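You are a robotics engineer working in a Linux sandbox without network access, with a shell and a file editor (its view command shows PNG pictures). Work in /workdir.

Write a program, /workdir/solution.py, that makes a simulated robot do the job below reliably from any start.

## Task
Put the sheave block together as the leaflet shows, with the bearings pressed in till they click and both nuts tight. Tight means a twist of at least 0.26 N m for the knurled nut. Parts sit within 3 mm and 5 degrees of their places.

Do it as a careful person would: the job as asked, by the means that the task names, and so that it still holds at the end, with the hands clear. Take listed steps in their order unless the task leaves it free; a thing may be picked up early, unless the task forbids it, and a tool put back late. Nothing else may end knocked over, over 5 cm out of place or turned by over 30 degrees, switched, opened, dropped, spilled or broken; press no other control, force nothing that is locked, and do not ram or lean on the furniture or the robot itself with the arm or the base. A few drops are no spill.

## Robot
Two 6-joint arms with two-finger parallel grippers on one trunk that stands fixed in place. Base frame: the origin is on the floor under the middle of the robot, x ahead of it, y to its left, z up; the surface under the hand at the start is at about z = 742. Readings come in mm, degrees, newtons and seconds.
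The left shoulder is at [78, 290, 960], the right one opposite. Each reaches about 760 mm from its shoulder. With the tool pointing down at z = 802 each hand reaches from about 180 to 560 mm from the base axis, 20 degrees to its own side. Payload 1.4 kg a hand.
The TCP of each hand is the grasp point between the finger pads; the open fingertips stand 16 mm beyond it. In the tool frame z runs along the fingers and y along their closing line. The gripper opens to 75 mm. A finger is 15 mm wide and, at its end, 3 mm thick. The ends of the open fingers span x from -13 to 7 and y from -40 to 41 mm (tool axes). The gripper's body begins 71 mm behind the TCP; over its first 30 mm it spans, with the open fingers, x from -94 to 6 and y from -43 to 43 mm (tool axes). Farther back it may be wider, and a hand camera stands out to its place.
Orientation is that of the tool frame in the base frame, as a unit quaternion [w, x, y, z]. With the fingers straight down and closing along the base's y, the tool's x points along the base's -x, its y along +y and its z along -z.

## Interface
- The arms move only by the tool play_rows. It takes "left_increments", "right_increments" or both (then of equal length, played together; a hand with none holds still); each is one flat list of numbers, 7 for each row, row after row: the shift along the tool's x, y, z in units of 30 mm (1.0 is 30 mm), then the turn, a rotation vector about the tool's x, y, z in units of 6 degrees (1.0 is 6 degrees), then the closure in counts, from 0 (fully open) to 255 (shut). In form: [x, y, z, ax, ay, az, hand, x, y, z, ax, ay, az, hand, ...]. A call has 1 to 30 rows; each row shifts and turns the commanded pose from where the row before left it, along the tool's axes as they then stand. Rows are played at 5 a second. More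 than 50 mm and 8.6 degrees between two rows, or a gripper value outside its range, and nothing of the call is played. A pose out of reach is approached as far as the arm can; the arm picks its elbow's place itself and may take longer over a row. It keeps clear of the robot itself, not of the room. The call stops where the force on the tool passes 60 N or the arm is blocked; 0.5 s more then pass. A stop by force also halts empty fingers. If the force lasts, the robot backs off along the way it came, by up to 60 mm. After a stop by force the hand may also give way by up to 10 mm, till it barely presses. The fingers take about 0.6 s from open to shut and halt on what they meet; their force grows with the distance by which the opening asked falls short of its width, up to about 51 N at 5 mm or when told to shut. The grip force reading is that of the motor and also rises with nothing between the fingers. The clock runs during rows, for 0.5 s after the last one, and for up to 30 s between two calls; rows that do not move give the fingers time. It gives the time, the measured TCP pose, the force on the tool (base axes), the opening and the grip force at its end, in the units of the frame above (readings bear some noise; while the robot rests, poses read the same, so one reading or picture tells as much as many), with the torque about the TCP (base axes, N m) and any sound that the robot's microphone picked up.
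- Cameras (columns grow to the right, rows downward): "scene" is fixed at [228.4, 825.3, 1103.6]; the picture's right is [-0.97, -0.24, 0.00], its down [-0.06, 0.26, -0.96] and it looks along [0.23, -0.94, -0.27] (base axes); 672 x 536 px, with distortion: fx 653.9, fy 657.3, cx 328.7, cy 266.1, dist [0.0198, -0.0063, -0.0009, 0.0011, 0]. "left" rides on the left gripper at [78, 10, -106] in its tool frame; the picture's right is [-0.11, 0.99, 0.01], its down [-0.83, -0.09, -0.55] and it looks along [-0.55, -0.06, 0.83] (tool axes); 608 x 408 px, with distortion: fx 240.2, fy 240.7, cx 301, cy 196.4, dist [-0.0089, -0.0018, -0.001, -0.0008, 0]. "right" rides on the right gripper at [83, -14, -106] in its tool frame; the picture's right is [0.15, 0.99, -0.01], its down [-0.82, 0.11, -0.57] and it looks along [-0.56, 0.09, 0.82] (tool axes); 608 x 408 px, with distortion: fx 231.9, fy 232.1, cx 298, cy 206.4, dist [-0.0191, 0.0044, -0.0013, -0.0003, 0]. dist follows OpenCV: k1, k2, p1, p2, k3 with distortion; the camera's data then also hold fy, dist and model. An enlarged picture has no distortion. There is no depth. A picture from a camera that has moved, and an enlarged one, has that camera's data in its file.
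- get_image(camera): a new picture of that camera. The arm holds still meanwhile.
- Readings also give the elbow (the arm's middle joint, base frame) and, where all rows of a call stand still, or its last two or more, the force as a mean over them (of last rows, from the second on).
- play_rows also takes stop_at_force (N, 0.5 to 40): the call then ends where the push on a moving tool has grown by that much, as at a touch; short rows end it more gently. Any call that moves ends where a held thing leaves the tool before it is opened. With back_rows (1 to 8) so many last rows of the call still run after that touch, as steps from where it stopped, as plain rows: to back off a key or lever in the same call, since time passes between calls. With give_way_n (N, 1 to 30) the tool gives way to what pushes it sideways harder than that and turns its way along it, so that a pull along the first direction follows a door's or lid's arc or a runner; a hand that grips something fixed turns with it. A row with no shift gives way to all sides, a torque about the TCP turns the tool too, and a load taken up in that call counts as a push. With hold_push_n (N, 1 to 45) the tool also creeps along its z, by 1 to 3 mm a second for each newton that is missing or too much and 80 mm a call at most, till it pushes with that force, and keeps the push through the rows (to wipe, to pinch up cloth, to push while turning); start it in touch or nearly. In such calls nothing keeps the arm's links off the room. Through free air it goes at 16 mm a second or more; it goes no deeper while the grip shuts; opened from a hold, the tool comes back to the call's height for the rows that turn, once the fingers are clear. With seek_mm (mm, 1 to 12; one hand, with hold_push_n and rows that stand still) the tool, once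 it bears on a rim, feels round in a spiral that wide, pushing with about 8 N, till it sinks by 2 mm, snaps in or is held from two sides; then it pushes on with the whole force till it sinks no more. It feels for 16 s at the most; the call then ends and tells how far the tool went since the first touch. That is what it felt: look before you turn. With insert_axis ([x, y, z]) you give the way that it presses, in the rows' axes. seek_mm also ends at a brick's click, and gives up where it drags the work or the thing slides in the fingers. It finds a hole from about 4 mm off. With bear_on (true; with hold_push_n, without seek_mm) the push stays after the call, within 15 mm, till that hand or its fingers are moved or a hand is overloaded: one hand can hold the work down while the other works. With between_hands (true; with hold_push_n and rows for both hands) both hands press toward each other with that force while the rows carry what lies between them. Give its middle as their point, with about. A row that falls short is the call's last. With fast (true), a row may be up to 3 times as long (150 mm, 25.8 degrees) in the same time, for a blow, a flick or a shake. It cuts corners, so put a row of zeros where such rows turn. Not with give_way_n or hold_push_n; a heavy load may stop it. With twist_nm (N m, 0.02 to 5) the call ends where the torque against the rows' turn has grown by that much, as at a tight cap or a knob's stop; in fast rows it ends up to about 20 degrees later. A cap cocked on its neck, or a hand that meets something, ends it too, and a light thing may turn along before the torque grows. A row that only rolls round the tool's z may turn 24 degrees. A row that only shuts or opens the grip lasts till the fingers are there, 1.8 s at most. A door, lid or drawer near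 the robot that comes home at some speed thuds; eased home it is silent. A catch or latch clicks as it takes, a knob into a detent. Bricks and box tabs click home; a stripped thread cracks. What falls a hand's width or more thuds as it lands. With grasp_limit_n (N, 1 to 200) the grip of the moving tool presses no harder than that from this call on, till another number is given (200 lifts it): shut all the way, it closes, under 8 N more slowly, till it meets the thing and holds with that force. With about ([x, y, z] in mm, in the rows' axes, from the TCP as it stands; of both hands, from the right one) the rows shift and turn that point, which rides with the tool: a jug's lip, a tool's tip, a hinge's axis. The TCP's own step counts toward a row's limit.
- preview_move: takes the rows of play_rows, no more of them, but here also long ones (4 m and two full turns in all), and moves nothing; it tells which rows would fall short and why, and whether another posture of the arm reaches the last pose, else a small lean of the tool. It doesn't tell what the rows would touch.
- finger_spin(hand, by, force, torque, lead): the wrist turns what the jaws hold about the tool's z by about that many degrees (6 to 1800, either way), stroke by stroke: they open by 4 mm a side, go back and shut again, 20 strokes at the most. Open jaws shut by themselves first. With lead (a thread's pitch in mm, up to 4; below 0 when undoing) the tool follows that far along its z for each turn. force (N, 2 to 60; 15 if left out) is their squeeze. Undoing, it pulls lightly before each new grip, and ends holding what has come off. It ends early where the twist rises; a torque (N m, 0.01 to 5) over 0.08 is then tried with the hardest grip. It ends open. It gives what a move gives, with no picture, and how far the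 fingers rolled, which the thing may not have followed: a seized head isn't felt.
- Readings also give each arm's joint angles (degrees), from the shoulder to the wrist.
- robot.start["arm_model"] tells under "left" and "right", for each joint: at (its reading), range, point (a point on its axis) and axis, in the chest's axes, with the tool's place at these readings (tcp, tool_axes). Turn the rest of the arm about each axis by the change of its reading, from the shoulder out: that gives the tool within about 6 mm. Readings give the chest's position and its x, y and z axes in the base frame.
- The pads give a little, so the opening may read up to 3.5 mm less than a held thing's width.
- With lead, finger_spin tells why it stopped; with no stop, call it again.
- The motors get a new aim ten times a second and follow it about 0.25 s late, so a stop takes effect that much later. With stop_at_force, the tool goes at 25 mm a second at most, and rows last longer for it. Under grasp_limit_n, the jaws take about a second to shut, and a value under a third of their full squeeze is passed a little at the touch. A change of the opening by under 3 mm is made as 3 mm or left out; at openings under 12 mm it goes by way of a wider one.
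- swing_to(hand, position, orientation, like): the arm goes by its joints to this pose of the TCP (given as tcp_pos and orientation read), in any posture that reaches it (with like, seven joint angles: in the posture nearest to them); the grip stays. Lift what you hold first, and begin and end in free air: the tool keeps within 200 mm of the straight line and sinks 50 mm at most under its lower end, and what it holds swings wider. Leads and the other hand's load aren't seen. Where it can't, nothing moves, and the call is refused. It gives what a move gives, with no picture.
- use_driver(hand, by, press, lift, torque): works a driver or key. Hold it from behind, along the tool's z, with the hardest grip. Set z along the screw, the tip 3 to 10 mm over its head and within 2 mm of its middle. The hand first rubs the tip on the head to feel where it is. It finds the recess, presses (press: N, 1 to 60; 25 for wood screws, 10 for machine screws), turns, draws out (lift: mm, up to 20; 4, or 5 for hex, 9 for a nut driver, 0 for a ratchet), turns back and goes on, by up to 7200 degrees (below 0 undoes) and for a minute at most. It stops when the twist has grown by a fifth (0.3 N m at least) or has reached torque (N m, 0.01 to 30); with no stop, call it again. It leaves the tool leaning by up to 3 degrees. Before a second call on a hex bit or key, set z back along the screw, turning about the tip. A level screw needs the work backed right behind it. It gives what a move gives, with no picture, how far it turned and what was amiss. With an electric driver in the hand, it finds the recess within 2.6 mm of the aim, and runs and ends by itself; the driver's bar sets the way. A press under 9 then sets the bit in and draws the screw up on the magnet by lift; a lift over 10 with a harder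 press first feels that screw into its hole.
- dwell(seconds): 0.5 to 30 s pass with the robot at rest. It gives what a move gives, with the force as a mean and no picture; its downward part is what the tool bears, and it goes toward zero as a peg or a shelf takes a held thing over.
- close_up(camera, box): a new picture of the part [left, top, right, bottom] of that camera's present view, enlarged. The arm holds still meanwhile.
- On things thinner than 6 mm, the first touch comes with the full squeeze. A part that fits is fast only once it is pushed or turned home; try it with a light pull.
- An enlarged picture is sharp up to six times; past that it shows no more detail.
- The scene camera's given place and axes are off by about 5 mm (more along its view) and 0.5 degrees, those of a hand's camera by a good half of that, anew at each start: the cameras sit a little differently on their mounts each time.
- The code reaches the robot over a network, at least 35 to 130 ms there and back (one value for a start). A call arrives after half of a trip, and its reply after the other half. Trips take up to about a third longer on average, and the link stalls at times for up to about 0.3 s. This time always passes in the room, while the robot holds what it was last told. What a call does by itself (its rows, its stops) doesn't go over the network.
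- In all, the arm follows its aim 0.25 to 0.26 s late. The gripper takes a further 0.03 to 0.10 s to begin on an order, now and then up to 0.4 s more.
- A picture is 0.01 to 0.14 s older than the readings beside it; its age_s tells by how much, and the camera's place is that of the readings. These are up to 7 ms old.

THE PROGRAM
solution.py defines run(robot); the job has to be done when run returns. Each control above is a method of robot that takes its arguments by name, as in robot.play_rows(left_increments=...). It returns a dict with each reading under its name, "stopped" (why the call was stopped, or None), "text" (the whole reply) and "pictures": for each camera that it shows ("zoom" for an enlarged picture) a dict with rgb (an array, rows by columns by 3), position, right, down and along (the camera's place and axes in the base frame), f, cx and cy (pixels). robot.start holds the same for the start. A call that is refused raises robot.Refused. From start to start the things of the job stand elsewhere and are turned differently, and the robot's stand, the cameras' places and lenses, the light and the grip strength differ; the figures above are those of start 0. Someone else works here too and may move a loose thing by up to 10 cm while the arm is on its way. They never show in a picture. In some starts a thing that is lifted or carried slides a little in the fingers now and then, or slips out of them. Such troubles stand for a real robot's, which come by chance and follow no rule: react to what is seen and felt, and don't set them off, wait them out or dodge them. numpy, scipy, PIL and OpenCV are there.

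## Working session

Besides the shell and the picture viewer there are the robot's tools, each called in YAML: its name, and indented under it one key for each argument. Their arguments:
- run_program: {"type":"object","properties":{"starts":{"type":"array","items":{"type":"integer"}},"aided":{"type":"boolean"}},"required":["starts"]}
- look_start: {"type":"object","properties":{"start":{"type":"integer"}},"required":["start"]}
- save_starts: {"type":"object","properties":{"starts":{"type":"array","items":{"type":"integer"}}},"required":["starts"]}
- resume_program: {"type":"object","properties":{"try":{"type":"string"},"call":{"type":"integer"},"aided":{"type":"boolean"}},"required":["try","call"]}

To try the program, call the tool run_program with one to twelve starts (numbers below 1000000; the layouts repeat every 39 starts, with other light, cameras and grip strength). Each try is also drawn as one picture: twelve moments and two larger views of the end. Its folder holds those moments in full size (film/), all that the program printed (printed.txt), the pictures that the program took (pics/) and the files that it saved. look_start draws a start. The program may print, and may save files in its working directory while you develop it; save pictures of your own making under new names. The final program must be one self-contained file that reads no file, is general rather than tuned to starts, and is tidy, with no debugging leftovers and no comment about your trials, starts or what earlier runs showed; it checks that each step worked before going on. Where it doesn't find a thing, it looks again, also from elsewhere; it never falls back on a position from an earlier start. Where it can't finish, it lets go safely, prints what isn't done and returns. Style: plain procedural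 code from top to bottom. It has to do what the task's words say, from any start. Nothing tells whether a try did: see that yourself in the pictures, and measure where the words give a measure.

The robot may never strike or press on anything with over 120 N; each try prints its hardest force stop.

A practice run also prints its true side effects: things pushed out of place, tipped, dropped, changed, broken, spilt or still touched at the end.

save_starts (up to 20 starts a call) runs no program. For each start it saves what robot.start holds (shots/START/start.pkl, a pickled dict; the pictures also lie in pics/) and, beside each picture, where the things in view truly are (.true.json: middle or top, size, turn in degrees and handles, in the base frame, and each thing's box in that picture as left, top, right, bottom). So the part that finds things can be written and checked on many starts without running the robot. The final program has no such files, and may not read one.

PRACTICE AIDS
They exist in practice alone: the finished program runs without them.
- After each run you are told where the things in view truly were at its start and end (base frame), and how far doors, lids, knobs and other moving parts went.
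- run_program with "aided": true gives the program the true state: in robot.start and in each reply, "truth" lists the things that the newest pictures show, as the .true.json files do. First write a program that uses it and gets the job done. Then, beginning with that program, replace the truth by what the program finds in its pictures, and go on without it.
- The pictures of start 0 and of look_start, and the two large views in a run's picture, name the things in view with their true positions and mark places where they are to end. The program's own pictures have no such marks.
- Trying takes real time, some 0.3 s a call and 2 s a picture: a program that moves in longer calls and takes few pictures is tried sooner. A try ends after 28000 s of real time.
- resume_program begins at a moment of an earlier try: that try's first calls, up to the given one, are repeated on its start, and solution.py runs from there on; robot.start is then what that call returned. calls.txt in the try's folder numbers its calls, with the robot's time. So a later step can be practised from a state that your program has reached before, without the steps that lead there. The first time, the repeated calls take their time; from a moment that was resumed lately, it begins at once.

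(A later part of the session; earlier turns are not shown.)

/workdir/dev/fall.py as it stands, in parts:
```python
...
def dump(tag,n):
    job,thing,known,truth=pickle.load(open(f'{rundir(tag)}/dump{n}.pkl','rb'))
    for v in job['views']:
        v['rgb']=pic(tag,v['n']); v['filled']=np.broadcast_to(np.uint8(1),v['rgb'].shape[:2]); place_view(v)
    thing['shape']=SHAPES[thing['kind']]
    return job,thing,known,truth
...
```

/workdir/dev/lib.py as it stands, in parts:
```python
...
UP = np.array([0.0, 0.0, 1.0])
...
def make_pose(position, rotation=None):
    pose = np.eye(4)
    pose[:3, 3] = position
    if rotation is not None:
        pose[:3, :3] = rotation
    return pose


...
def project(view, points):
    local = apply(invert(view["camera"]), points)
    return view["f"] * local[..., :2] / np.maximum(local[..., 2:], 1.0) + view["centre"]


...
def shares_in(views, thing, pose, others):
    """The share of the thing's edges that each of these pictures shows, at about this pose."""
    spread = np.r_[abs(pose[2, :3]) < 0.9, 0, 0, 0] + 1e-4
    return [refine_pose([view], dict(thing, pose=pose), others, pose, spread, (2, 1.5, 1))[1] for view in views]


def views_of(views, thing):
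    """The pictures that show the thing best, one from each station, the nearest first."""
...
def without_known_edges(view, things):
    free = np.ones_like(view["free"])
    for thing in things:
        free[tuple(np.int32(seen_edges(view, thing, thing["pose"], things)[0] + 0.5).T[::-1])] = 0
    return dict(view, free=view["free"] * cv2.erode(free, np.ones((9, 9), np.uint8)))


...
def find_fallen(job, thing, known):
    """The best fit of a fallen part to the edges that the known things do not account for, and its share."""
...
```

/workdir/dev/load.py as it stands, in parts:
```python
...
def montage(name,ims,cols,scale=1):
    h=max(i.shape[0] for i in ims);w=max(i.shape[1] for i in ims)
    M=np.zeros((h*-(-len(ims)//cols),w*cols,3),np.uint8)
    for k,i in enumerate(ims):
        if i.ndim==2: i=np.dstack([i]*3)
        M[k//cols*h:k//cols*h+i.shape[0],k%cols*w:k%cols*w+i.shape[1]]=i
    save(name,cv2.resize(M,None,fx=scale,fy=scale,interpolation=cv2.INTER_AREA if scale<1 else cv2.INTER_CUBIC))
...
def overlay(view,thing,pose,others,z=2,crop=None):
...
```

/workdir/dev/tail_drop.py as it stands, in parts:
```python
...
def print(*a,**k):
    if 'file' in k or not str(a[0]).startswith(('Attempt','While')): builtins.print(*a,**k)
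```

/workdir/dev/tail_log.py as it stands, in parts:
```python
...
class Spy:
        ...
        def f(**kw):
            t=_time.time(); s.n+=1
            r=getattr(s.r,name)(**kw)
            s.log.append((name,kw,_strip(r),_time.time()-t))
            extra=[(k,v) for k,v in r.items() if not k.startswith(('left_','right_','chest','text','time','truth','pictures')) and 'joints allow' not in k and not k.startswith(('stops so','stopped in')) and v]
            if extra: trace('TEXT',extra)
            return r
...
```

```bash
cd /workdir; cat src/75_fallen.py; cat dev/evalfall.py; cat dev/tail_drop.py
```

```text
# ---------------------------------------------------------------- parts that have fallen
def resting(thing, place, rotation):
    """The thing's pose when it is turned like this and rests with its middle over this place."""
    middle = rotation @ (height_of(thing) / 2 * UP)
    return make_pose(place - np.r_[middle[:2], lowest_of(thing, make_pose(0, rotation))], rotation)


def levels_near(job, place, margin):
    """The heights over the table of the flat tops near this place."""
    levels = {0}
    for thing, key in product(job["things"], ("slabs", "drums")):
        for solid in thing["shape"].get(key, []):
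            if (key == "slabs" or solid[2] > 14) and stands_over(dict(thing, shape={key: [solid]}), place, margin):
                levels.add(round(thing["pose"][2, 3] + solid[-1] - job["table"]))
    return levels


def leaning_rotations(kind):
    leans = np.arange(0, 181 if kind in ONE_WAY_UP else 91, 18) * DEG
    return [turn("z", yaw) @ turn("y", lean) for lean in leans
            for yaw in np.linspace(0, 2 * np.pi, 1 + int(20 * np.sin(lean)), endpoint=False)]


def without_known_edges(view, things):
    free = np.ones_like(view["free"])
    for thing in things:
        free[tuple(np.int32(seen_edges(view, thing, thing["pose"], things)[0] + 0.5).T[::-1])] = 0
    return dict(view, free=view["free"] * cv2.erode(free, np.ones((9, 9), np.uint8)))


def guess_fallen(job, views, thing):
    """The likeliest poses of a round part that has fallen near its last place, the best first."""
    shifts, guesses = grid((20, 2), (20, 2), 0), []
    for patch in grid((120, 40), (120, 40), 0) + (*thing["pose"][:2, 3], job["table"]):
        for level in levels_near(job, patch, 20):
            near = views_of(views, {"pose": make_pose(patch + level * UP)})[:4]
            for view in near:
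                if "field" not in view:
                    view["field"] = search_field(view, make_pose(patch), 2.5)
            for rotation in leaning_rotations(thing["kind"]):
                pose, scores = resting(thing, patch + level * UP, rotation), np.zeros(len(shifts))
                for view in near:
                    edges = thinned(seen_edges(dict(view, free=view["filled"]), thing, pose, []), 70)
                    changes = np.c_[shifts @ rotation, 0 * shifts]
                    scores += edge_scores(view["field"], edges, changes) / max(len(edges[0]), 30)
                guesses.append((scores.max(), shifted(pose, shifts[scores.argmax()])))
    return [pose for _, pose in sorted(guesses, key=lambda guess: -guess[0])]


def find_fallen(job, thing, known):
    """The best fit of a fallen part to the edges that the known things do not account for, and its share."""
    views = [without_known_edges(view, known) for view in job["views"]]

    def fit(pose):
        guess = dict(thing, pose=pose)
        near = views_of(views, guess)[:6]
        pose = refine_pose(near, guess, known, pose, [5, 5, 5, 0.2, 0.2, 1e-4], (8, 6, 4, 3, 2, 2))[0]
        return dict(thing, pose=pose, share=sum(sorted(shares_in(near, thing, pose, known))[-4:]) / 4)

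    fits = sorted(map(fit, guess_fallen(job, views, thing)[:40]), key=lambda guess: -guess["share"])[:5]
    fits += [fit(turned_over(guess)) for guess in fits]
    job["fits"] = fits  #D
    best = max(fits, key=lambda guess: guess["share"])
    return best["pose"], best["share"]


def plan_stand_up(job, thing):
    """The best way to take a fallen part and to set it down on a free spot, as upright as may be."""
    floor, points = lowest_of(thing, thing["pose"]), obstacles(job, thing["pose"][:3, 3], thing)
    points, best = points[points[:, 2] > floor + 2], {"cost": np.inf}
    safe_lean = np.arctan2(GRIPS[thing["kind"]][0], height_of(thing)) / 3      # a third of what topples it
    ends = [thing["pose"]] + ([] if thing["kind"] in ONE_WAY_UP else [turned_over(thing)])
    for arm in job["arms"]:
        spots = [(*plan_spot(job, arm, dict(thing, failed=[]), tilt), tilt) for tilt in ALL_TILTS]
        spots = [way for way in spots if way[0] < np.inf]
        for pose, step, tilt in product(ends, np.arange(0, 360, 15) * DEG, ALL_TILTS):
            heading = wrap(np.arctan2(pose[1, 2], pose[0, 2]) + step)
            ahead, aside, up = turn("z", -heading) @ pose[:3, 2]
            if abs(aside) > 0.15 or not spots:
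                continue
            lean = np.arctan2(ahead, up)
            costs = [cost + (wrap(tilt + lean - last_tilt) / safe_lean) ** 2 for cost, _, last_tilt in spots]
            _, spot, last_tilt = spots[np.argmin(costs)]
            tool, cost = grip_pose(thing, pose, heading, tilt), min(costs) + ((tilt - TILTS[0]) / (30 * DEG)) ** 2
            cost += grip_cost(job, arm, thing, tool, points, False, best["cost"] - cost)
            if cost < best["cost"]:
                goal = resting(thing, spot[:3, 3], spot[:3, :3] @ turn("y", tilt + lean - last_tilt))
                best = {"cost": cost, "arm": arm, "thing": thing, "pose": pose, "take": heading, "tilt": tilt,
                        "along": 0, "lean": lean, "floor": floor, "goal": goal}
    if best["cost"] == np.inf:
        raise Trouble(f"no hand can take the fallen {thing['kind']}")
    return best


def stand_up(job, thing):
    """Takes a fallen part from where it lies to a free spot on the table."""
    plan = plan_stand_up(job, thing)
    arm, thing["pose"], thing["rest"] = plan["arm"], plan["pose"], 0
    trace("stand_up", arm["name"], plan["cost"], np.array([plan["take"], plan["tilt"], plan["lean"], np.arccos(plan["goal"][2, 2] - 1e-9)]) / DEG, plan["goal"][:3, 3])  #D
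    arm["grip"] = opening_for(thing)
    travel(job, arm, raised(job, arm, grip_pose(thing, shifted(plan["pose"], 40 * UP), plan["take"], plan["tilt"])))
    shifts = grid((4, 0.5), (4, 0.5), 0) @ plan["pose"][:3, :3]
    view = zoom_on(job, arm, outline_of(thing), 8)
    thing["pose"] = search_pose([view], thing, job["things"], np.c_[shifts, 0 * shifts], 0.8)
    trace("fallen", job, view, dict(thing, pose=plan["pose"]), thing["pose"], 0.0)  #D
    grasp(job, plan)
    move(job, arm, raised(job, arm, tool_pose(arm)), step=10)
    if not holds(arm):
        raise Trouble(f"the {thing['kind']} has left the fingers")
    put_down(job, arm, plan["goal"])
    thing["failed"] = []


def bring_back(job, thing):
    """Looks closely round the place where a round part was lost, and stands it up, in steps if need be."""
    known = [other for other in job["things"] if other["kind"] != thing["kind"] or other["share"] > SURE]
    for _ in range(3):
        for arm in low_lookouts(job, thing["pose"][:3, 3]):
            take_tiles(job, arm, len(job["views"]))
        trace("DUMP", job, thing, known)  #D
        pose, share = find_fallen(job, thing, known)
        trace("fallen at", thing["kind"], "%.3f" % share, apply(pose, height_of(thing) / 2 * UP) - job["table"] * UP, pose[:3, 2])  #D
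        if share < POSSIBLE:
            return
        thing.update(pose=pose, share=1.0)
        job.update(things=known + [thing], lost=[other for other in job["lost"] if other is not thing], views=[])
        stand_up(job, thing)
        if thing["pose"][2, 2] > np.cos(50 * DEG):
            return


import sys,time; sys.path.insert(0,'dev')
from fall import *
for f in sorted(sum((glob.glob(f'runs/{a}*.pkl') for a in sys.argv[1:]),[])):
    tag=f.split('/')[1].replace('start',''); n=int(f.split('dump')[1][:-4])
    job,thing,known,truth=dump(tag,n); t=time.time(); pose,share=find_fallen(job,thing,known)
    mid=lambda p: apply(p,height_of(thing)/2*UP)-job['table']*UP
    flip=max([g['share'] for g in job['fits'] if g['pose'][:3,2]@pose[:3,2]<-.8 and np.linalg.norm(mid(g['pose'])-mid(pose))<5],default=0)
    other=max([g['share'] for g in job['fits'] if np.linalg.norm(mid(g['pose'])-mid(pose))>5 or abs(g['pose'][:3,2]@pose[:3,2])<.95],default=0)
    print(tag,n,thing['kind'],'%.2f flip %.2f other %.2f'%(share,flip,other),mid(pose).round(),pose[:3,2],'%ds'%(time.time()-t),flush=True)

# dev only: lets parts go on their way, to practise the recovery
ATTEMPTS=5
_thread_on,_fit_part,_trace=thread_on,fit_part,trace
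_D=dict(n=-1,done=set(),rng=None)
DROP=lambda n,kind,par: kind!='cover' and (n+par)%2==0
def trace(tag,*a):
    if tag!='DUMP': return _trace(tag,*a)
    job,thing,known=a; s=_SPY[0]
    j={k:([] if k in('stations','links') else _strip(v) if k=='reply' else v) for k,v in job.items() if k not in('robot','maps')}
    j['views']=[{k:v for k,v in view.items() if k not in('rgb','free','filled')} for view in job['views']]
    first=job['views'][0]['n']-s.start.get('n0',0)
    truth={tuple(t['centre']):t for l in s.log[first:] for t in l[2].get('truth') or [] if KIND.get(t['name'])==thing['kind']}
    pickle.dump((j,thing,known,list(truth.values())),open(f'dump{s.n}.pkl','wb'))
    _trace('DUMP',thing['kind'],thing['pose'][:2,3],[(t['centre'][:2],np.array(t['foot_top_z'])-job['table']) for t in truth.values() if np.linalg.norm(t['centre'][:2]-thing['pose'][:2,3])<250])
def thread_on(job,plan,floor):
    arm,thing=plan['arm'],plan['thing']
    if _D['rng'] is None: _D['rng']=np.random.default_rng(int(job['robot'].start['left_tcp_pos'][1]*10)); _D['par']=_D['rng'].integers(2)
    if _D['n'] in _D['done'] or not DROP(_D['n'],thing['kind'],_D['par']): return _thread_on(job,plan,floor)
    _D['done'].add(_D['n']); rng=_D['rng']
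    aims=lead(arm,line(tool_pose(arm),raised(job,arm,tool_over(job,plan,85)),30))[0]
    k=max(0,len(aims)-int(rng.integers(3,9)))
    aims=aims[:k+2]; gap=min(GRIPS[thing['kind']][0]+8,75)
    play(job,arm,aims,([0]*k+[gap,gap])[:len(aims)])
    _trace('DROP',thing['kind'],apply(invert(job['plate']['pose']),thing['pose'][:3,3]))
    raise Trouble('test drop')
def fit_part(job,kind,posts,seat):
    _D['n']+=1
    try: return _fit_part(job,kind,posts,seat)
    except Trouble:
        _trace('GAVE UP',kind)
        if kind in('pillar','roller','washer','nut'): free_hands(job); job.update(stale=False,lost=[],placed=None); return posts[0]
        raise
def screw_down(*a): pass
import builtins
def print(*a,**k):
    if 'file' in k or not str(a[0]).startswith(('Attempt','While')): builtins.print(*a,**k)
```

```bash
cd /workdir; cat dev/fall.py; cat src/15_parts.py; cat src/30_edges.py
```

```text
import sys,glob,pickle,cv2,os; sys.path.insert(0,'/workdir'); sys.path.insert(0,'/workdir/dev')
from solution import *
import solution as S
from load import overlay, montage
from builtins import print
_F={}
def files(run):
    if run not in _F:
        st,log=pickle.load(open(run+'/log.pkl','rb'))
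        ns=[i+1+st.get('n0',0) for i,l in enumerate(log) if l[0] in('close_up','get_image')]
        fs=sorted([f for f in glob.glob(run+'/pics/*.png') if '/000_' not in f],key=lambda f:int(f.split('/')[-1].split('_')[0]))
        assert len(ns)==len(fs),(len(ns),len(fs)); _F[run]=dict(zip(ns,fs))
    return _F[run]
def rundir(tag): return '/workdir/runs/'+tag.replace('_','_start')
def pic(tag,n): return cv2.imread(files(rundir(tag))[n])[:,:,::-1].copy()
def dump(tag,n):
    job,thing,known,truth=pickle.load(open(f'{rundir(tag)}/dump{n}.pkl','rb'))
    for v in job['views']:
        v['rgb']=pic(tag,v['n']); v['filled']=np.broadcast_to(np.uint8(1),v['rgb'].shape[:2]); place_view(v)
    thing['shape']=SHAPES[thing['kind']]
    return job,thing,known,truth
def fit(tag,n):
    for b in pickle.load(open(rundir(tag)+'/fits.pkl','rb')):
        f=pickle.loads(b)
        if f['n']==n:
            f['view']['rgb']=pic(tag,n); f['view']['free']=np.ones(f['view']['rgb'].shape[:2],np.uint8); f['thing']['shape']=SHAPES.get(f['thing']['kind']) if f['thing']['kind']!='plate' else f['thing']['shape']; return f
# ---------------------------------------------------------------- the parts
# Posts on the wall plate: place along the plate, radius, height of the top.
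AXLES = [(-54.0, 4.0, 72.5), (54.0, 4.0, 72.5)]
MIDDLE_POST = [(0.0, 4.0, 55.5)]
END_POSTS = [(-94.0, 3.0, 55.5), (94.0, 3.0, 55.5)]
POSTS = AXLES + MIDDLE_POST + END_POSTS
PLATE_THICKNESS, BOARD_THICKNESS = 6.0, 8.0
THREAD_END = 54.0                           # a part can catch on the step there

# A shape stands on z = 0. Drums: x, y, radius, bottom, top. Rings (holes and marks): x, y,
# radius, z. Slabs: half length, half width, bottom, top. Lines: their corners.
SHAPES = {
    "leaflet": {"lines": [[(0, -210, 3), (0, 210, 3), (148, 210, 262), (148, -210, 262), (0, -210, 3)]]},
    "stand": {"lines": [[(0, -210, 3), (0, 210, 3), (190, 210, 3), (42, 210, 262), (42, -210, 262),
                         (190, -210, 3), (0, -210, 3)],
                        [(8, -126, 3), (72, -126, 208)], [(8, 126, 3), (72, 126, 208)]]},
    "board": {"slabs": [(75, 50, 0, BOARD_THICKNESS)]},
    "plate": {"slabs": [(107.8, 41.8, 0, PLATE_THICKNESS)],
              "drums": [(x, 0, r, PLATE_THICKNESS, top - 1) for x, r, top in POSTS],
              "rings": [(x, y, 4.45, PLATE_THICKNESS) for x in (-92, 92) for y in (-29, 29)]},
    "cover": {"slabs": [(106, 17, 0, 4)], "rings": [(x, 0, r + 0.3, 4) for x, r, _ in POSTS]},
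    "spacer": {"drums": [(0, 0, 9, 0.35, 9.65)], "rings": [(0, 0, 4.3, 10)]},
    "sheave": {"drums": [(0, 0, 28.85, 0.2, 2.1), (0, 0, 28.85, 15.9, 17.8)], "cores": [(0, 0, 24, 0, 18)],
               "rings": [(0, 0, 11.05, 18), (0, 0, 4.3, 0)]},
    "bearing": {"drums": [(0, 0, 11, 0.9, 10.5), (0, 0, 13, 10.5, 12), (0, 0, 7, 12, 16)],
                "rings": [(0, 0, 4.15, 16), (0, 0, 10.8, 12), (0, 0, 4.15, 0)]},
    "pillar": {"drums": [(0, 0, 9, 0.3, 44.7)], "rings": [(0, 0, 4.2, 45)]},
    "roller": {"drums": [(0, 0, 6.93, 0.3, 44.7)], "rings": [(0, 0, 3.3, 45)]},
    "washer": {"drums": [(0, 0, 12, 0.2, 2.5)], "rings": [(0, 0, 4.25, 3), (0, 0, 11.55, 3)]},
    "nut": {"drums": [(0, 0, 15.9, 0.3, 13.7)], "rings": [(0, 0, 4.25, 14)]},
}
ONE_WAY_UP = ("sheave", "bearing")          # the other round parts are alike at both ends
CLEAREST_LEVEL = {"leaflet": 3, "stand": 3, "plate": 4.5, "bearing": 14}    # seen from above; others: the top
# Heights over the table at which a thing may stand; others stand on the table or the peg board.
RESTS = {"plate": (0,), "board": (0,), "cover": (0, 12), "washer": (0, BOARD_THICKNESS, 16)}
# How a part is held: its width between the pads, and the pinch's height over its foot.
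GRIPS = {"spacer": (18, 8.5), "sheave": (58, 14), "bearing": (26, 11), "pillar": (18, 38),
         "roller": (14, 38), "cover": (34, 3), "washer": (24, 3), "nut": (32, 9), "post": (8, 20)}
WEIGHTS = {"cover": 2.2, "sheave": 0.7, "pillar": 0.5, "nut": 0.4, "bearing": 0.3}     # N; others are light

# The leaflet's steps: the kind of part, its posts, and the height of its foot when it is home.
STEPS = [("spacer", AXLES, 6), ("sheave", AXLES, 16), ("bearing", AXLES, 25), ("spacer", AXLES, 41),
         ("pillar", MIDDLE_POST, 6), ("roller", END_POSTS, 6), ("cover", MIDDLE_POST, 51),
         ("washer", AXLES, 55), ("nut", AXLES, 58)]
RELEASE = {"bearing": 7, "washer": 4, "nut": 6}     # let go this far over the seat; others 1
SLACK = {"bearing": 4.0}                    # it may be seen this far over the seat; others 2.2
LONGEST_LEAD = 185.0                        # of the command over the tool; more counts as blocked
EASY_REACH, LONGEST_SLIDE = 545.0, 42.0     # a plate that lies farther off is drawn in by this
NUT_TWIST, LEAST_TWIST = 0.52, 0.41         # N m as read; about 0.1 of it is the joints' friction
SEATED_TWIST = 0.25                         # N m as read; a free nut takes far less
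NUT_OPENING, FINE_STROKE = 52.0, 44 * DEG
MAP_CORNER, MAP_SIZE = np.array([170.0, -960.0]), np.array([720.0, 1920.0])    # where parts are sought
# Lookouts: bearing outward from the shoulder, reach, height, tilt and roll, in degrees and mm.
# The first ones pass over the stands, whose places are not known by then.
PARKED = (50, 272, 1055, 20, 0)
HIGH_LOOKOUTS = [(-50, 330, 1050, 19, 35), (-15, 290, 1047, 17, 10), (30, 310, 1047, 18, -15)]
LOW_LOOKOUTS = [(50, 430, 930, 8, 0), (40, 290, 950, 0, -30), (0, 240, 960, 0, 0), (0, 390, 930, 5, 0),
                (-33, 450, 930, 10, 25), (-55, 290, 950, 0, 45)]
FIRST_LOOKOUTS = [HIGH_LOOKOUTS[0], (-45, 400, 1050, 30, -20), (-25, 250, 1047, 25, -45), HIGH_LOOKOUTS[1],
                  (0, 350, 1050, 30, 50), HIGH_LOOKOUTS[2], (10, 240, 1055, 20, 0), PARKED]
SURE, POSSIBLE = 0.6, 0.5                   # shares of a thing's edges that the lookouts show
ATTEMPTS = 8                                # for each part
CARRY_HEIGHT = 88.0                         # of a carried part's foot, over the table
TILTS = np.array([14, 20, 7, 26, 0, 31, 36, 40, 44, 47, 52]) * DEG     # of the hand, the best first
ALL_TILTS = np.arange(-46, 51, 6) * DEG     # for standing up a part that has fallen


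# ---------------------------------------------------------------- fitting shapes to edges
def line_samples(start, end, spacing):
    start, end = np.array(start, float), np.array(end, float)
    count = int(np.linalg.norm(end - start) / spacing)
    points = start + (np.arange(count)[:, None] + 0.5) / max(count, 1) * (end - start)
    return np.c_[points, np.tile(unit(end - start), (count, 1))]


def ring_samples(x, y, radius, z, spacing):
    angles = np.linspace(0, 2 * np.pi, max(10, int(2 * np.pi * radius / spacing)), endpoint=False)
    c, s = np.cos(angles), np.sin(angles)
    return np.c_[x + radius * c, y + radius * s, z + 0 * c, -s, c, 0 * c]


def shape_edges(shape, eye, spacing):
    """Points on a shape's edges and outlines as seen from `eye`, each with the edge's direction."""
    samples = [ring_samples(*ring, spacing) for ring in shape.get("rings", [])]
    for corners in shape.get("lines", []):
        samples += [line_samples(*ends, spacing) for ends in zip(corners, corners[1:])]
    for x, y, radius, bottom, top in shape.get("drums", []):
        samples += [ring_samples(x, y, radius, z, spacing) for z in (bottom, top)]
        toward = np.arctan2(eye[1] - y, eye[0] - x)
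        spread = np.arccos(min(1.0, radius / (np.hypot(eye[0] - x, eye[1] - y) + 1e-9)))
        for angle in (toward - spread, toward + spread):
            side = x + radius * np.cos(angle), y + radius * np.sin(angle)
            samples.append(line_samples((*side, bottom), (*side, top), spacing))
    for x, y, bottom, top in shape.get("slabs", []):
        corners = [(x, y), (-x, y), (-x, -y), (x, -y)]
        samples += [line_samples((*corners[k - 1], z), (*corners[k], z), 2 * spacing)
                    for k in range(4) for z in (bottom, top)]
    return np.vstack(samples)


def hidden_by(thing, starts, ends, margin):
    """Whether each straight line passes through the thing, grown by `margin`."""
    local, shape = invert(thing["pose"]), thing["shape"]
    starts = apply(local, starts)
    rays = apply(local, ends) - starts + 1e-9

    def within(axis, low, high):
        limits = (np.array([[low - margin], [high + margin]]) - starts[:, axis]) / rays[:, axis]
        return np.sort(limits, axis=0)

    spans = [[within(0, -x, x), within(1, -y, y), within(2, bottom, top)]
             for x, y, bottom, top in shape.get("slabs", [])]
    square = np.sum(rays[:, :2] ** 2, axis=1)
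    for x, y, radius, bottom, top in shape.get("drums", []) + shape.get("cores", []):
        offset = starts[:, :2] - (x, y)
        nearest = -np.sum(offset * rays[:, :2], axis=1) / square
        depth = nearest**2 - (np.sum(offset**2, axis=1) - (radius + margin) ** 2) / square
        spans.append([nearest + np.outer([-1, 1], np.sqrt(np.maximum(depth, 0))), within(2, bottom, top)])
    hidden = np.zeros(len(starts), bool)
    for span in map(np.array, spans):
        hidden |= np.maximum(span[:, 0].max(axis=0), 0) < np.minimum(span[:, 1].min(axis=0), 1)
    return hidden


def in_picture(view, pixels, border=4):
    height, width = view["free"].shape
    x, y = np.moveaxis(np.round(pixels).astype(int), -1, 0)
    inside = (x >= border) & (y >= border) & (x < width - border) & (y < height - border)
    return inside & (view["free"][y.clip(0, height - 1), x.clip(0, width - 1)] > 0)


def seen_edges(view, thing, pose, others):
    """The thing's visible edges at this pose: pixels, normals, and how they move with the pose."""
    eye, axes = view["camera"][:3, 3], view["camera"][:3, :3]
    samples = shape_edges(thing["shape"], apply(invert(pose), eye), 4 / scale_of(view, pose))
    points = apply(pose, samples[:, :3])
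    shown = in_picture(view, project(view, points)) & ((points - eye) @ axes[:, 2] > 20)
    shown &= ~hidden_by(dict(thing, pose=pose), points, eye, -0.1)
    for other in others:
        if other is not thing:
            shown &= ~hidden_by(other, points, eye, 0.8)
    points, along = points[shown], samples[shown, 3:] @ pose[:3, :3].T
    local = (points - eye) @ axes
    flow = axes.T[:2] - (local[:, :2] / local[:, 2:])[:, :, None] * axes[:, 2]
    flow *= (view["f"] / local[:, 2])[:, None, None]
    normals = unit(np.einsum("nij,nj->ni", flow, along))[:, ::-1] * (1, -1)
    flow = np.concatenate([flow, np.cross((points - pose[:3, 3])[:, None], flow)], axis=2)
    return project(view, points), normals, flow @ np.kron(np.eye(2), pose[:3, :3])


def edge_field(rgb, blur, faint=0.012):
    """Edges as complex numbers: twice the angle of their normal, and a size of up to 1."""
    smooth = cv2.GaussianBlur(np.log(rgb.astype(np.float32) + 25), (0, 0), blur)
    dx, dy = (cv2.Sobel(smooth, -1, 1 - k, k, scale=blur / 8) for k in (0, 1))
    xx, xy, yy = (cv2.transform(a * b, np.full((1, 3), 1 / 3)) for a, b in ((dx, dx), (dx, dy), (dy, dy)))
    return (xx - yy + 2j * xy) / (xx + yy + faint**2)


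def edge_scores(field, edges, changes):
    """How well these edges fit the field of a picture after each small change of their pose."""
    scores = np.zeros(len(changes))
    for pixel, normal, slope in zip(*edges):
        x, y = (pixel[:, None] + 0.5 + slope @ changes.T).astype(int)
        found = field.take(np.ravel_multi_index((y, x), field.shape, mode="clip"))
        scores += np.real((normal @ (1, -1j)) ** 2 * found)
    return scores


def search_field(view, pose, grain):
    blur = max(1.0, 0.35 * grain * scale_of(view, pose))
    return np.pad((edge_field(view["rgb"], blur) * view["free"])[1:-1, 1:-1], 1)


def thinned(edges, count):
    return [values[::1 + len(values) // count] for values in edges]


def search_pose(views, thing, others, changes, grain):
    """The best of these small changes of the thing's pose, which lie about `grain` mm apart."""
    scores = np.zeros(len(changes))
    for view in views:
        edges = thinned(seen_edges(view, thing, thing["pose"], others), 300)
        if len(edges[0]):
            scores += edge_scores(search_field(view, thing["pose"], grain), edges, changes)
    return thing["pose"] @ small_pose(changes[np.argmax(scores)])


def best_fit(view, thing, others, poses, changes, spread):
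    """The best of the fits that begin with a search round each of these poses, and its share of edges."""
    others, fits = [other for other in others if other is not thing], []
    for pose in poses:
        guess = dict(thing, pose=pose)
        found = search_pose([view], guess, others, changes, max(0.8, np.ptp(changes[:, :3]) / 20))
        fits.append(refine_pose([view], guess, others, found, spread, (5, 3, 2, 1.5, 1, 1))[:2])
    return max(fits, key=lambda fit: fit[1])


def grid(*spans):
    """All combinations of values; each span is (reach, step), or 0 for no change."""
    axes = [np.arange(-int(s[0] / s[1]), int(s[0] / s[1]) + 1) * s[1] if s else [0.0] for s in spans]
    return np.stack(np.meshgrid(*axes, indexing="ij"), axis=-1).reshape(-1, len(spans))


def nearest_edges(view, pixels, normals, reach):
    """How far along each normal the picture has an edge, and how clear it is, from 0 to 1."""
    steps = np.arange(-int(2 * reach) - 2, int(2 * reach) + 3)
    low = np.int32(pixels.min(axis=0) + steps[0] - 5).clip(0)
    high = np.int32(pixels.max(axis=0) + steps[-1] + 6).clip(0)
    smooth = cv2.GaussianBlur(view["rgb"][low[1]:high[1], low[0]:high[0]].astype(np.float32), (0, 0), 0.7)
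    spots = (pixels - low)[:, None] + steps[:, None] * normals[:, None]
    sideways = (normals[:, ::-1] * (1, -1))[:, None]
    strips = [cv2.remap(smooth, (spots + side * sideways).astype(np.float32), None,
                        cv2.INTER_LINEAR, borderMode=cv2.BORDER_REPLICATE) for side in (-1.5, 0, 1.5)]
    mean = sum(strips) / 3
    across = np.linalg.norm(mean[:, 2:] - mean[:, :-2], axis=2) / 2
    along = np.linalg.norm(strips[2] - strips[0], axis=2)[:, 2:-2] / 3
    left, peak, right = across[:, :-2], across[:, 1:-1], across[:, 2:]
    faint = 0.025 * (mean[:, 2:-2].mean(axis=2) + 25)
    clear = peak**2 / (peak**2 + 4 * along**2 + faint**2) * (peak >= left) * (peak > right)
    offsets = steps[2:-2] + np.clip(0.5 * (right - left) / (2 * peak - left - right + 1e-6), -1, 1)
    best = np.arange(len(pixels)), np.argmax(clear * peak**0.3 * np.exp(-0.5 * (offsets / reach) ** 2), 1)
    return offsets[best], clear[best]


def refine_pose(views, thing, others, pose, spread, reaches=(3, 2, 1.5, 1, 1)):
    """Fits the pose to the edges, within about `spread` of the one that the thing is thought to have.

    Gives the pose, the share of its edges that were found, and the inverse of its covariance.
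    """
    trust, share = np.diag(np.asarray(spread, float) ** -2), 0.0
    certainty = trust
    for reach in reaches:
        offsets, clear, slopes = np.zeros(0), np.zeros(0), np.zeros((0, 6))
        for view in views:
            pixels, normals, flow = seen_edges(view, thing, pose, others)
            if len(pixels):
                coarse = max(1.0, 0.2 * scale_of(view, pose))
                found = nearest_edges(view, pixels, normals, reach * coarse)
                offsets, clear = np.r_[offsets, found[0] / coarse], np.r_[clear, found[1]]
                slopes = np.vstack([slopes, np.einsum("ni,nij->nj", normals, flow) / coarse])
        gone, step = six_of(invert(thing["pose"]) @ pose), np.zeros(6)
        for _ in range(4):
            fit = clear / (1 + ((offsets - slopes @ step) / reach) ** 2) ** 2
            certainty = (slopes.T * fit) @ slopes / EDGE_NOISE**2 + trust
            step = np.linalg.solve(certainty, (slopes.T * fit) @ offsets / EDGE_NOISE**2 - trust @ gone)
        pose = pose @ small_pose(step)
        share = np.sum(clear * (np.abs(offsets - slopes @ step) < 1.3)) / max(len(clear), 25)
    return pose, share, certainty
```

```bash
cd /workdir; cat src/45_find.py | sed -n 1,140p; cat src/70_survey.py
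```

```text
# ---------------------------------------------------------------- finding the parts
def height_of(thing):
    return max(solid[-1] for key in ("drums", "slabs", "rings") for solid in thing["shape"].get(key, []))


def outline_of(thing):
    return apply(thing["pose"], shape_edges(thing["shape"], (0, 999, 0), 4)[:, :3])


def lowest_of(thing, pose):
    return outline_of(dict(thing, pose=pose))[:, 2].min()


def turned_over(thing):
    return thing["pose"] @ make_pose(height_of(thing) * UP, turn("x", np.pi))


def shares_in(views, thing, pose, others):
    """The share of the thing's edges that each of these pictures shows, at about this pose."""
    spread = np.r_[abs(pose[2, :3]) < 0.9, 0, 0, 0] + 1e-4
    return [refine_pose([view], dict(thing, pose=pose), others, pose, spread, (2, 1.5, 1))[1] for view in views]


def views_of(views, thing):
    """The pictures that show the thing best, one from each station, the nearest first."""
    place, best = thing["pose"][:3, 3], {}

    def off_centre(view):
        return np.linalg.norm(2 * project(view, place) - view["free"].shape[::-1])

    def distance(view):
        return np.linalg.norm(view["camera"][:3, 3] - place)

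    for view in sorted(views, key=off_centre):
        if distance(view) < 750 and in_picture(view, project(view, place), 15):
            best.setdefault(view["station"], view)
    return sorted(best.values(), key=distance)


def part_links(job):
    """Links for the calibration, from the tops of round parts whose height over the table is known."""
    links = []
    for thing in job["things"]:
        rays = []
        for view in views_of(job["views"], thing) if "slabs" not in thing["shape"] else []:
            pose, share, _ = refine_pose([view], thing, job["things"], thing["pose"], [3, 3] + [1e-4] * 4)
            if share > 0.55:
                rays.append((view["station"], unit(apply(invert(view["camera"]) @ pose, height_of(thing) * UP))))
        links += [[i, j, *a, *b, height] for (i, a), (j, b) in combinations(rays, 2)
                  for height in (np.nan, thing["rest"] + height_of(thing))]
    return links


def top_view(views, level, step):
    """The edges in one station's pictures as if they lay at this height, and how well each spot is seen."""
    size = tuple(np.int32(MAP_SIZE / step).tolist())
    field, seen = np.zeros(size[::-1], np.complex64), np.zeros(size[::-1], np.float32)
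    rows, columns = np.ogrid[:size[1], :size[0]]
    for view in views:
        lens = np.array([[view["f"], 0, view["centre"][0]], [0, view["f"], view["centre"][1]], [0, 0, 1]])
        plane = np.array([[step, 0, MAP_CORNER[0]], [0, step, MAP_CORNER[1]], [0, 0, level], [0, 0, 1]])
        warp = lens @ invert(view["camera"])[:3] @ plane
        rgb, free = (cv2.warpPerspective(image, warp, size, flags=cv2.INTER_LINEAR | cv2.WARP_INVERSE_MAP)
                     for image in (view["rgb"], view["free"]))
        ahead = warp[2, 0] * columns + warp[2, 1] * rows + warp[2, 2] > 0
        free = cv2.erode(free, np.ones((7, 7), np.uint8)) * ahead
        x, y, width, height = cv2.boundingRect(free)
        box = np.s_[y:y + height, x:x + width]
        if width:
            field[box] += edge_field(rgb[box], 0.9) * free[box]
            seen[box] += free[box]
    eye = (views[0]["camera"][:3, 3] - (*MAP_CORNER, level)) / step
    weight = (seen > 0) * eye[2] ** 2 / (eye[2] ** 2 + (columns - eye[0]) ** 2 + (rows - eye[1]) ** 2)
    field *= weight / np.maximum(seen, 1)
    return {"image": np.uint8(128.5 + 127 * np.dstack([field.real, field.imag, weight.astype(np.float32)])),
            "eye": eye, "level": level, "step": step}


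def top_views(job, views, step):
    return [top_view([view for view in views if view["station"] == station], job["table"] + 12, step)
            for station in {view["station"] for view in views}]


def edges_at(maps, level):
    """The edges on which the stations' top views agree at this height, as two planes."""
    total = np.full(maps[0]["image"].shape, -128 * len(maps), np.int16)
    for top in maps:
        scale = 1 - (level - top["level"]) / top["step"] / top["eye"][2]
        warp = np.c_[scale * np.eye(2), (1 - scale) * top["eye"][:2]]
        total += cv2.warpAffine(top["image"], warp, top["image"].shape[1::-1], borderValue=(128, 128, 128))
    return [total[..., k] / (total[..., 2] + np.float32(38)) for k in (0, 1)]


def outline_scores(edges, samples, step):
    """How well an outline, given as points with directions, fits the edges at each spot."""
    cells = np.round(samples[:, :2] / step).astype(int)
    half = abs(cells).max(axis=0)
    kernel = np.zeros(2 * half[::-1] + 1, np.complex64)
    np.add.at(kernel, tuple((cells + half).T[::-1]), -(unit(samples[:, 3:5]) @ (1, 1j)) ** 2 / len(samples))
    return sum(cv2.filter2D(plane, -1, part.copy()) for plane, part in zip(edges, (kernel.real, kernel.imag)))


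def guess_places(maps, kind, feet, count):
    """The likeliest poses of a thing of this kind that stands at one of these heights."""
    shape, step = SHAPES[kind], maps[0]["step"]
    samples = shape_edges(shape, (0, 999, 0), 0.5)
    level = CLEAREST_LEVEL.get(kind, samples[:, 2].max())
    samples = samples[(abs(samples[:, 2] - level) < 2.1) & (samples[:, 5] == 0)]
    yaws = np.arange(-40, 41) if "lines" in shape else np.arange(0, 180, 3 if "slabs" in shape else 180)
    options, best, chosen = [], -1.0, 0
    for foot in feet:
        edges = edges_at(maps, foot + np.median(samples[:, 2]))
        for yaw in yaws * DEG:
            scores = outline_scores(edges, samples @ np.kron(np.eye(2), turn("z", -yaw)), step)
            best, chosen = np.maximum(best, scores), np.where(scores > best, np.int16(len(options)), chosen)
            options.append(make_pose(foot * UP, turn("z", yaw)))
    rows, columns = np.nonzero((best == cv2.dilate(best, np.ones((15, 15), np.uint8))) & (best > 0.05))
    places = np.c_[MAP_CORNER + step * np.c_[columns, rows], 0 * rows]
    return [{"kind": kind, "shape": shape, "pose": shifted(options[chosen[rows[k], columns[k]]], places[k])}
            for k in np.argsort(-best[rows, columns])[:count]]


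def guess_block(job, maps):
    """The likeliest poses of the wall plate with all that is on it: by its outline, its cover's, or as before."""
    plate, guesses = job["plate"], guess_places(maps, "plate", [job["table"]], 8)
    for _, _, bottom, _ in plate["shape"]["slabs"][1:]:
        guesses += guess_places(maps, "cover", [job["table"] + bottom], 8)
    poses = [make_pose([*guess["pose"][:2, 3], job["table"]],
                       turn("z", yaw_of(plate["pose"]) + wrap(yaw_of(guess["pose"]) - yaw_of(plate["pose"]), np.pi)))
             for guess in guesses + [plate]]
    return [dict(plate, pose=pose) for pose in poses]


def find_stands(job):
    """The tall cardboard stands, which the hands have to keep clear of."""
    views, stands = job["stations"], []
    maps = top_views(job, views, 4.0)
    for kind, count, enough in (("stand", 12, 0.54), ("leaflet", 24, 0.62)):
        guesses = guess_places(maps, kind, [job["table"]], count)
        for guess in guesses:
# ---------------------------------------------------------------- looking round
def rise(job, arm):
    """Lifts the hand straight up from where it starts, above all that may stand beside it."""
    place = apply(tool_pose(arm), PINCH)
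    bearing, reach = bearing_from(arm, place), np.clip(np.linalg.norm((place - arm["base"])[:2]), 240, 420)
    tilt = max(20, reach / 14) * DEG
    swing(job, arm, joints_for(arm, around_shoulder(arm, bearing, reach, PARKED[2], tilt, -bearing / 2)))


def go_if_free(job, arm, pose):
    """Takes the hand to a pose from which to look, unless that is near a stand or behind one."""
    place = apply(pose, PINCH)
    inner = around_shoulder(arm, bearing_from(arm, place), 260, place[2], hand_angles(pose)[1])
    ways = route(job, arm, raised(job, arm, tool_pose(arm)), pose), [inner, pose]
    if min(way_margin(job, arm, way) for way in ways) < 20:
        return False
    travel(job, arm, pose)
    return True


def take_tiles(job, arm, station):
    """Enlarged pictures of all the table that the camera shows."""
    for left, top in product((0, 0.3125, 0.625), (0, 0.27)):
        box = np.array([left, top, left + 0.375, top + 0.375]) * np.tile(arm["lens"]["size"], 2)
        job["views"].append(dict(take_picture(job, arm, box), station=station))


def missing(job, enough):
    return [kind for kind, count in wanted(job).items()
            if sum(thing["kind"] == kind and thing["share"] > enough for thing in job["things"]) < count]


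def look_round(job, rounds):
    """Finds the loose things, going on to the next round of lookouts while any is missing or unclear."""
    aside = np.array([6, 12, 0, 0, 10]) * np.sin(2.0 * job["surveys"])     # never twice from the same places
    job["surveys"] += 1
    for lookouts in rounds:
        for arm, lookout in product(job["arms"], lookouts):
            arm["grip"] = FULL_GAP
            if go_if_free(job, arm, lookout_pose(arm, *lookout + aside)):
                take_tiles(job, arm, len(job["stations"] or job["views"]))
                if job["stations"]:
                    link_views(job, take_picture(job, arm))
        job["things"] = find_things(job)
        trace("found", *[f"{t['kind'][:2]}{100 * t['share']:.0f}" for t in job["things"]], missing(job, SURE))  #D
        if not missing(job, SURE):
            break
    if "plate" in missing(job, 0):
        raise Trouble("the wall plate is not to be seen")
    job["plate"] = job["things"][0]


def low_lookouts(job, place):
    """Takes the hands to low poses round this place, one by one, and yields the arm at each."""
    for arm in job["arms"]:
        far, bearing, arm["grip"] = np.linalg.norm((place - arm["base"])[:2]), bearing_from(arm, place), FULL_GAP
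        for reach, tilt, roll in ((min(far - 70, 500), 15, 0), (min(far - 30, 490), 10, 70),
                                  (min(far - 30, 490), 10, -70), (min(far, 570), 32, 0), (330, 15, 0)):
            pose = around_shoulder(arm, bearing, reach, job["table"] + 125, tilt * DEG, roll * DEG)
            if far < 720 and go_if_free(job, arm, pose):
                yield arm


def survey(job):
    """Calibrates the arms and finds the stands and the parts."""
    for arm in job["arms"]:
        rise(job, arm)
        move(job, arm, lookout_pose(arm, *FIRST_LOOKOUTS[-2]), step=40)
    for arm in job["arms"]:
        tips = []
        for lookout in FIRST_LOOKOUTS:
            move(job, arm, lookout_pose(arm, *lookout), step=40)
            if lookout in HIGH_LOOKOUTS:
                take_tiles(job, arm, len(job["stations"]))
            link_views(job, take_picture(job, arm))
            tips.append(zoom_on(job, arm, apply(tool_pose(arm), [[6, -45, 5], [6, 45, 5]]), 8))
        arm["parked"] = True
        find_fingertips(arm, tips)
    calibrate(job)
    stands = find_stands(job)
    job["clutter"] = points_on(stands)
    look_round(job, ([], LOW_LOOKOUTS))
    for arm in low_lookouts(job, job["plate"]["pose"][:3, 3]):     # the postures of the work itself
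        link_views(job, take_picture(job, arm))
    calibrate(job, part_links(job))
    for stand in stands:
        refit(job, job["stations"], stand)
    for thing in job["things"]:
        refit(job, views_of(job["views"], thing)[:5], thing)
    job.update(clutter=points_on(stands), home=job["plate"]["pose"], views=[], stations=[])


def survey_again(job):
    """Finds all the loose things anew; what has been put on the wall plate goes where that goes."""
    before, known, job["views"] = job["plate"]["pose"], job["things"][1:] + job["lost"], []
    for arm in job["arms"]:
        park(job, arm)
    look_round(job, (HIGH_LOOKOUTS, LOW_LOOKOUTS))
    for thing in job["things"]:
        refit(job, views_of(job["views"], thing)[:5], thing)
    if job["placed"]:
        job["placed"]["pose"] = job["plate"]["pose"] @ invert(before) @ job["placed"]["pose"]
        job["things"].append(job["placed"])
    job["lost"] = [thing for thing in known if thing["kind"] in missing(job, SURE) and not any(
        other["kind"] == thing["kind"] and np.linalg.norm((other["pose"] - thing["pose"])[:3, 3]) < 6
        for other in job["things"])]
```

```bash
cd /workdir; cat /tmp/a.txt /tmp/b.txt | tail -9; ls /tmp/bash_jobs.1000/439b1c3a995f; grep -n "^def overlay" -A12 dev/load.py | head -30; grep -n "^def montage" -A6 dev/load.py
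```

```text
046_287 486 sheave 0.78 flip 0.65 other 0.00 [427.  57.  20.] [-0.17 -0.01 -0.98] 118s
046_291 1177 sheave 0.79 flip 0.72 other 0.00 [600.  67.  13.] [0.15 0.06 0.99] 131s
046_291 2069 nut 0.80 flip 0.80 other 0.00 [481. -49.  15.] [-0.01 -1.   -0.01] 56s
046_289 1015 bearing 0.62 flip 0.35 other 0.00 [421.  84.   8.] [-0.06 -0.05 -1.  ] 101s
046_289 1226 bearing 0.51 flip 0.29 other 0.44 [ 425. -316.   10.] [0.2  0.97 0.1 ] 70s
046_289 1270 bearing 0.40 flip 0.00 other 0.37 [ 356. -174.    2.] [-0.88 -0.02 -0.47] 73s
046_289 1314 bearing 0.50 flip 0.00 other 0.46 [ 350. -182.   -3.] [0.94 0.04 0.34] 80s
046_289 363 spacer 0.92 flip 0.88 other 0.00 [566. -74.   8.] [-0.02 -0.    1.  ] 43s
046_289 769 bearing 0.67 flip 0.00 other 0.63 [667.  83.  13.] [0.58 0.02 0.81] 123s
pid
stderr
stdout
waiter
58:def overlay(view,thing,pose,others,z=2,crop=None):
59-    px,n,_=seen_edges(view,thing,pose,others)
60-    im=cv2.resize(view['rgb'],None,fx=z,fy=z,interpolation=cv2.INTER_CUBIC)
61-    if len(px):
62-        o,c=nearest_edges(view,px,n,1)
63-        for p,oo,cc in zip(px,o,c): cv2.circle(im,tuple(np.int32(((p+.5)*z-.5)*16)),12,(0,255,0) if cc>.4 and abs(oo)<1.3 else (255,0,255),-1,cv2.LINE_AA,4)
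64-    if crop and len(px):
65-        c=(px.min(0)+px.max(0))/2*z; im=cv2.getRectSubPix(im,(crop,crop),tuple(map(float,np.round(c))))
66-    return im
67-from scipy.optimize import least_squares
68-def cal(s,fresh=False,tags=('high','low')):
69-    import os
70-    job,V=survey(s); fn='/workdir/dev/err%d.pkl'%s; T=truth_things(job['robot'])
43:def montage(name,ims,cols,scale=1):
44-    h=max(i.shape[0] for i in ims);w=max(i.shape[1] for i in ims)
45-    M=np.zeros((h*-(-len(ims)//cols),w*cols,3),np.uint8)
46-    for k,i in enumerate(ims):
47-        if i.ndim==2: i=np.dstack([i]*3)
48-        M[k//cols*h:k//cols*h+i.shape[0],k%cols*w:k%cols*w+i.shape[1]]=i
49-    save(name,cv2.resize(M,None,fx=scale,fy=scale,interpolation=cv2.INTER_AREA if scale<1 else cv2.INTER_CUBIC))
```

```bash
cd /workdir; kill -- -$(cat /tmp/bash_jobs.1000/439b1c3a995f/pid) 2>/dev/null; cat /tmp/a.txt /tmp/b.txt | grep 291; cat > /tmp/e1.py <<'E'
import sys,time; sys.path.insert(0,'dev')
from fall import *
ims=[]
for n,places in ((769,[(667,83,13),(421,84,8)]),(1270,[(425,-316,10),(356,-174,2)])):
    job,thing,known,truth=dump('046_289',n)
    print(n,thing['pose'][:3,3].round(),[(t['centre'],t['foot_top_z']) for t in truth],[(k['kind'],k['pose'][:2,3].round().tolist()) for k in known if k['kind'] in('bearing','plate','board')],len(job['views']))
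    for p in places:
        p=np.array(p)+job['table']*UP
        vs=views_of(job['views'],{'pose':make_pose(p)})[:6]
        for k in range(6):
            if k<len(vs):
                c=project(vs[k],p); ims.append(cv2.resize(cv2.getRectSubPix(vs[k]['rgb'],(120,120),tuple(map(float,c))),None,fx=2,fy=2))
            else: ims.append(np.zeros((240,240,3),np.uint8))
        print([int(np.linalg.norm(v['camera'][:3,3]-p)) for v in vs])
montage('b',ims,6)
E
python3 /tmp/e1.py
```

```text
046_291 1177 sheave 0.79 flip 0.72 other 0.00 [600.  67.  13.] [0.15 0.06 0.99] 131s
046_291 2069 nut 0.80 flip 0.80 other 0.00 [481. -49.  15.] [-0.01 -1.   -0.01] 56s
046_291 644 sheave 0.74 flip 0.63 other 0.00 [501.   1.  19.] [-0.1  -0.04 -0.99] 123s
046_291 907 sheave 0.72 flip 0.23 other 0.00 [536.  75.  17.] [-0.02  0.01 -1.  ] 121s
769 [565. -47. 828.] [] [('plate', [546.0, -51.0]), ('board', [574.0, 187.0])] 162
[296, 340, 349, 351, 369, 379]
[232, 252, 293, 304, 309, 347]
1270 [ 426. -322.  748.] [([539.0, -104.0, 769.0], [761.0, 777.0]), ([418.0, -315.0, 748.0], [730.0, 766.0])] [('plate', [546.0, -50.0]), ('board', [574.0, 187.0])] 162
[218, 218, 246, 247, 248, 248]
[275, 277, 287, 287, 331, 388]
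```

View /workdir/v/b.png

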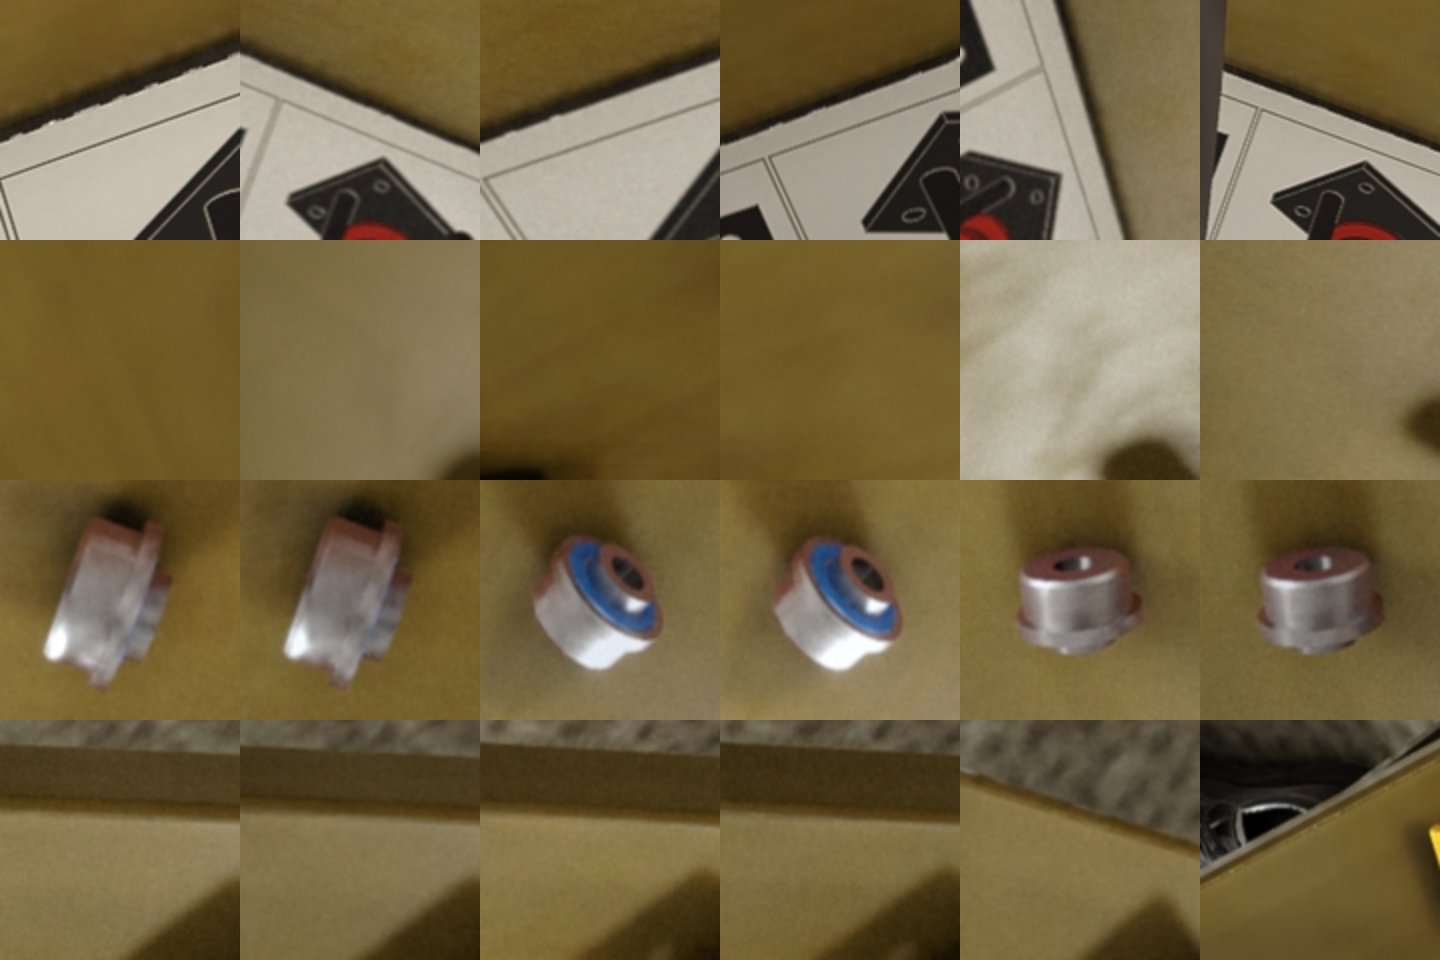

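```bash
cd /workdir; cat > /tmp/e2.py <<'E'
import sys,time; sys.path.insert(0,'dev')
from fall import *
n=int(sys.argv[1])
job,thing,known,truth=dump('046_289',n)
pose,share=find_fallen(job,thing,known)
pickle.dump(job['fits'],open(f'/tmp/fits{n}.pkl','wb'))
E
(python3 /tmp/e2.py 769 & (python3 /tmp/e2.py 1314; python3 /tmp/e2.py 1226); wait)
cat > /tmp/e3.py <<'E'
import sys,time; sys.path.insert(0,'dev')
from fall import *
ims=[]
for n in (769,1314,1226):
    job,thing,known,truth=dump('046_289',n)
    fits=pickle.load(open(f'/tmp/fits{n}.pkl','rb'))
    b=max(fits,key=lambda g:g['share'])
    views=[without_known_edges(v,known) for v in job['views']]
    vs=views_of(views,b)[:6]
    print(n,np.round(shares_in(vs,thing,b['pose'],known),2),[(round(f['share'],2),f['pose'][:2,3].round().tolist()) for f in fits[:5]])
    ims+=[overlay(v,thing,b['pose'],known,2,240) for v in vs]+[np.zeros((240,240,3),np.uint8)]*(6-len(vs))
montage('b',ims,6)
E
python3 /tmp/e3.py
```

```text
769 [0.45 0.75 0.4  0.71 0.1  0.77] [(np.float64(0.67), [662.0, 83.0]), (np.float64(0.63), [659.0, -54.0]), (np.float64(0.62), [659.0, -54.0]), (np.float64(0.59), [648.0, -137.0]), (np.float64(0.58), [659.0, -54.0])]
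1314 [0.54 0.52 0.54 0.37 0.4  0.36] [(np.float64(0.5), [342.0, -183.0]), (np.float64(0.46), [357.0, -196.0]), (np.float64(0.45), [354.0, -298.0]), (np.float64(0.44), [288.0, -424.0]), (np.float64(0.43), [311.0, -397.0])]
1226 [0.35 0.48 0.62 0.45 0.37 0.5 ] [(np.float64(0.51), [423.0, -324.0]), (np.float64(0.51), [423.0, -324.0]), (np.float64(0.5), [423.0, -324.0]), (np.float64(0.41), [348.0, -461.0]), (np.float64(0.37), [552.0, -194.0])]
```

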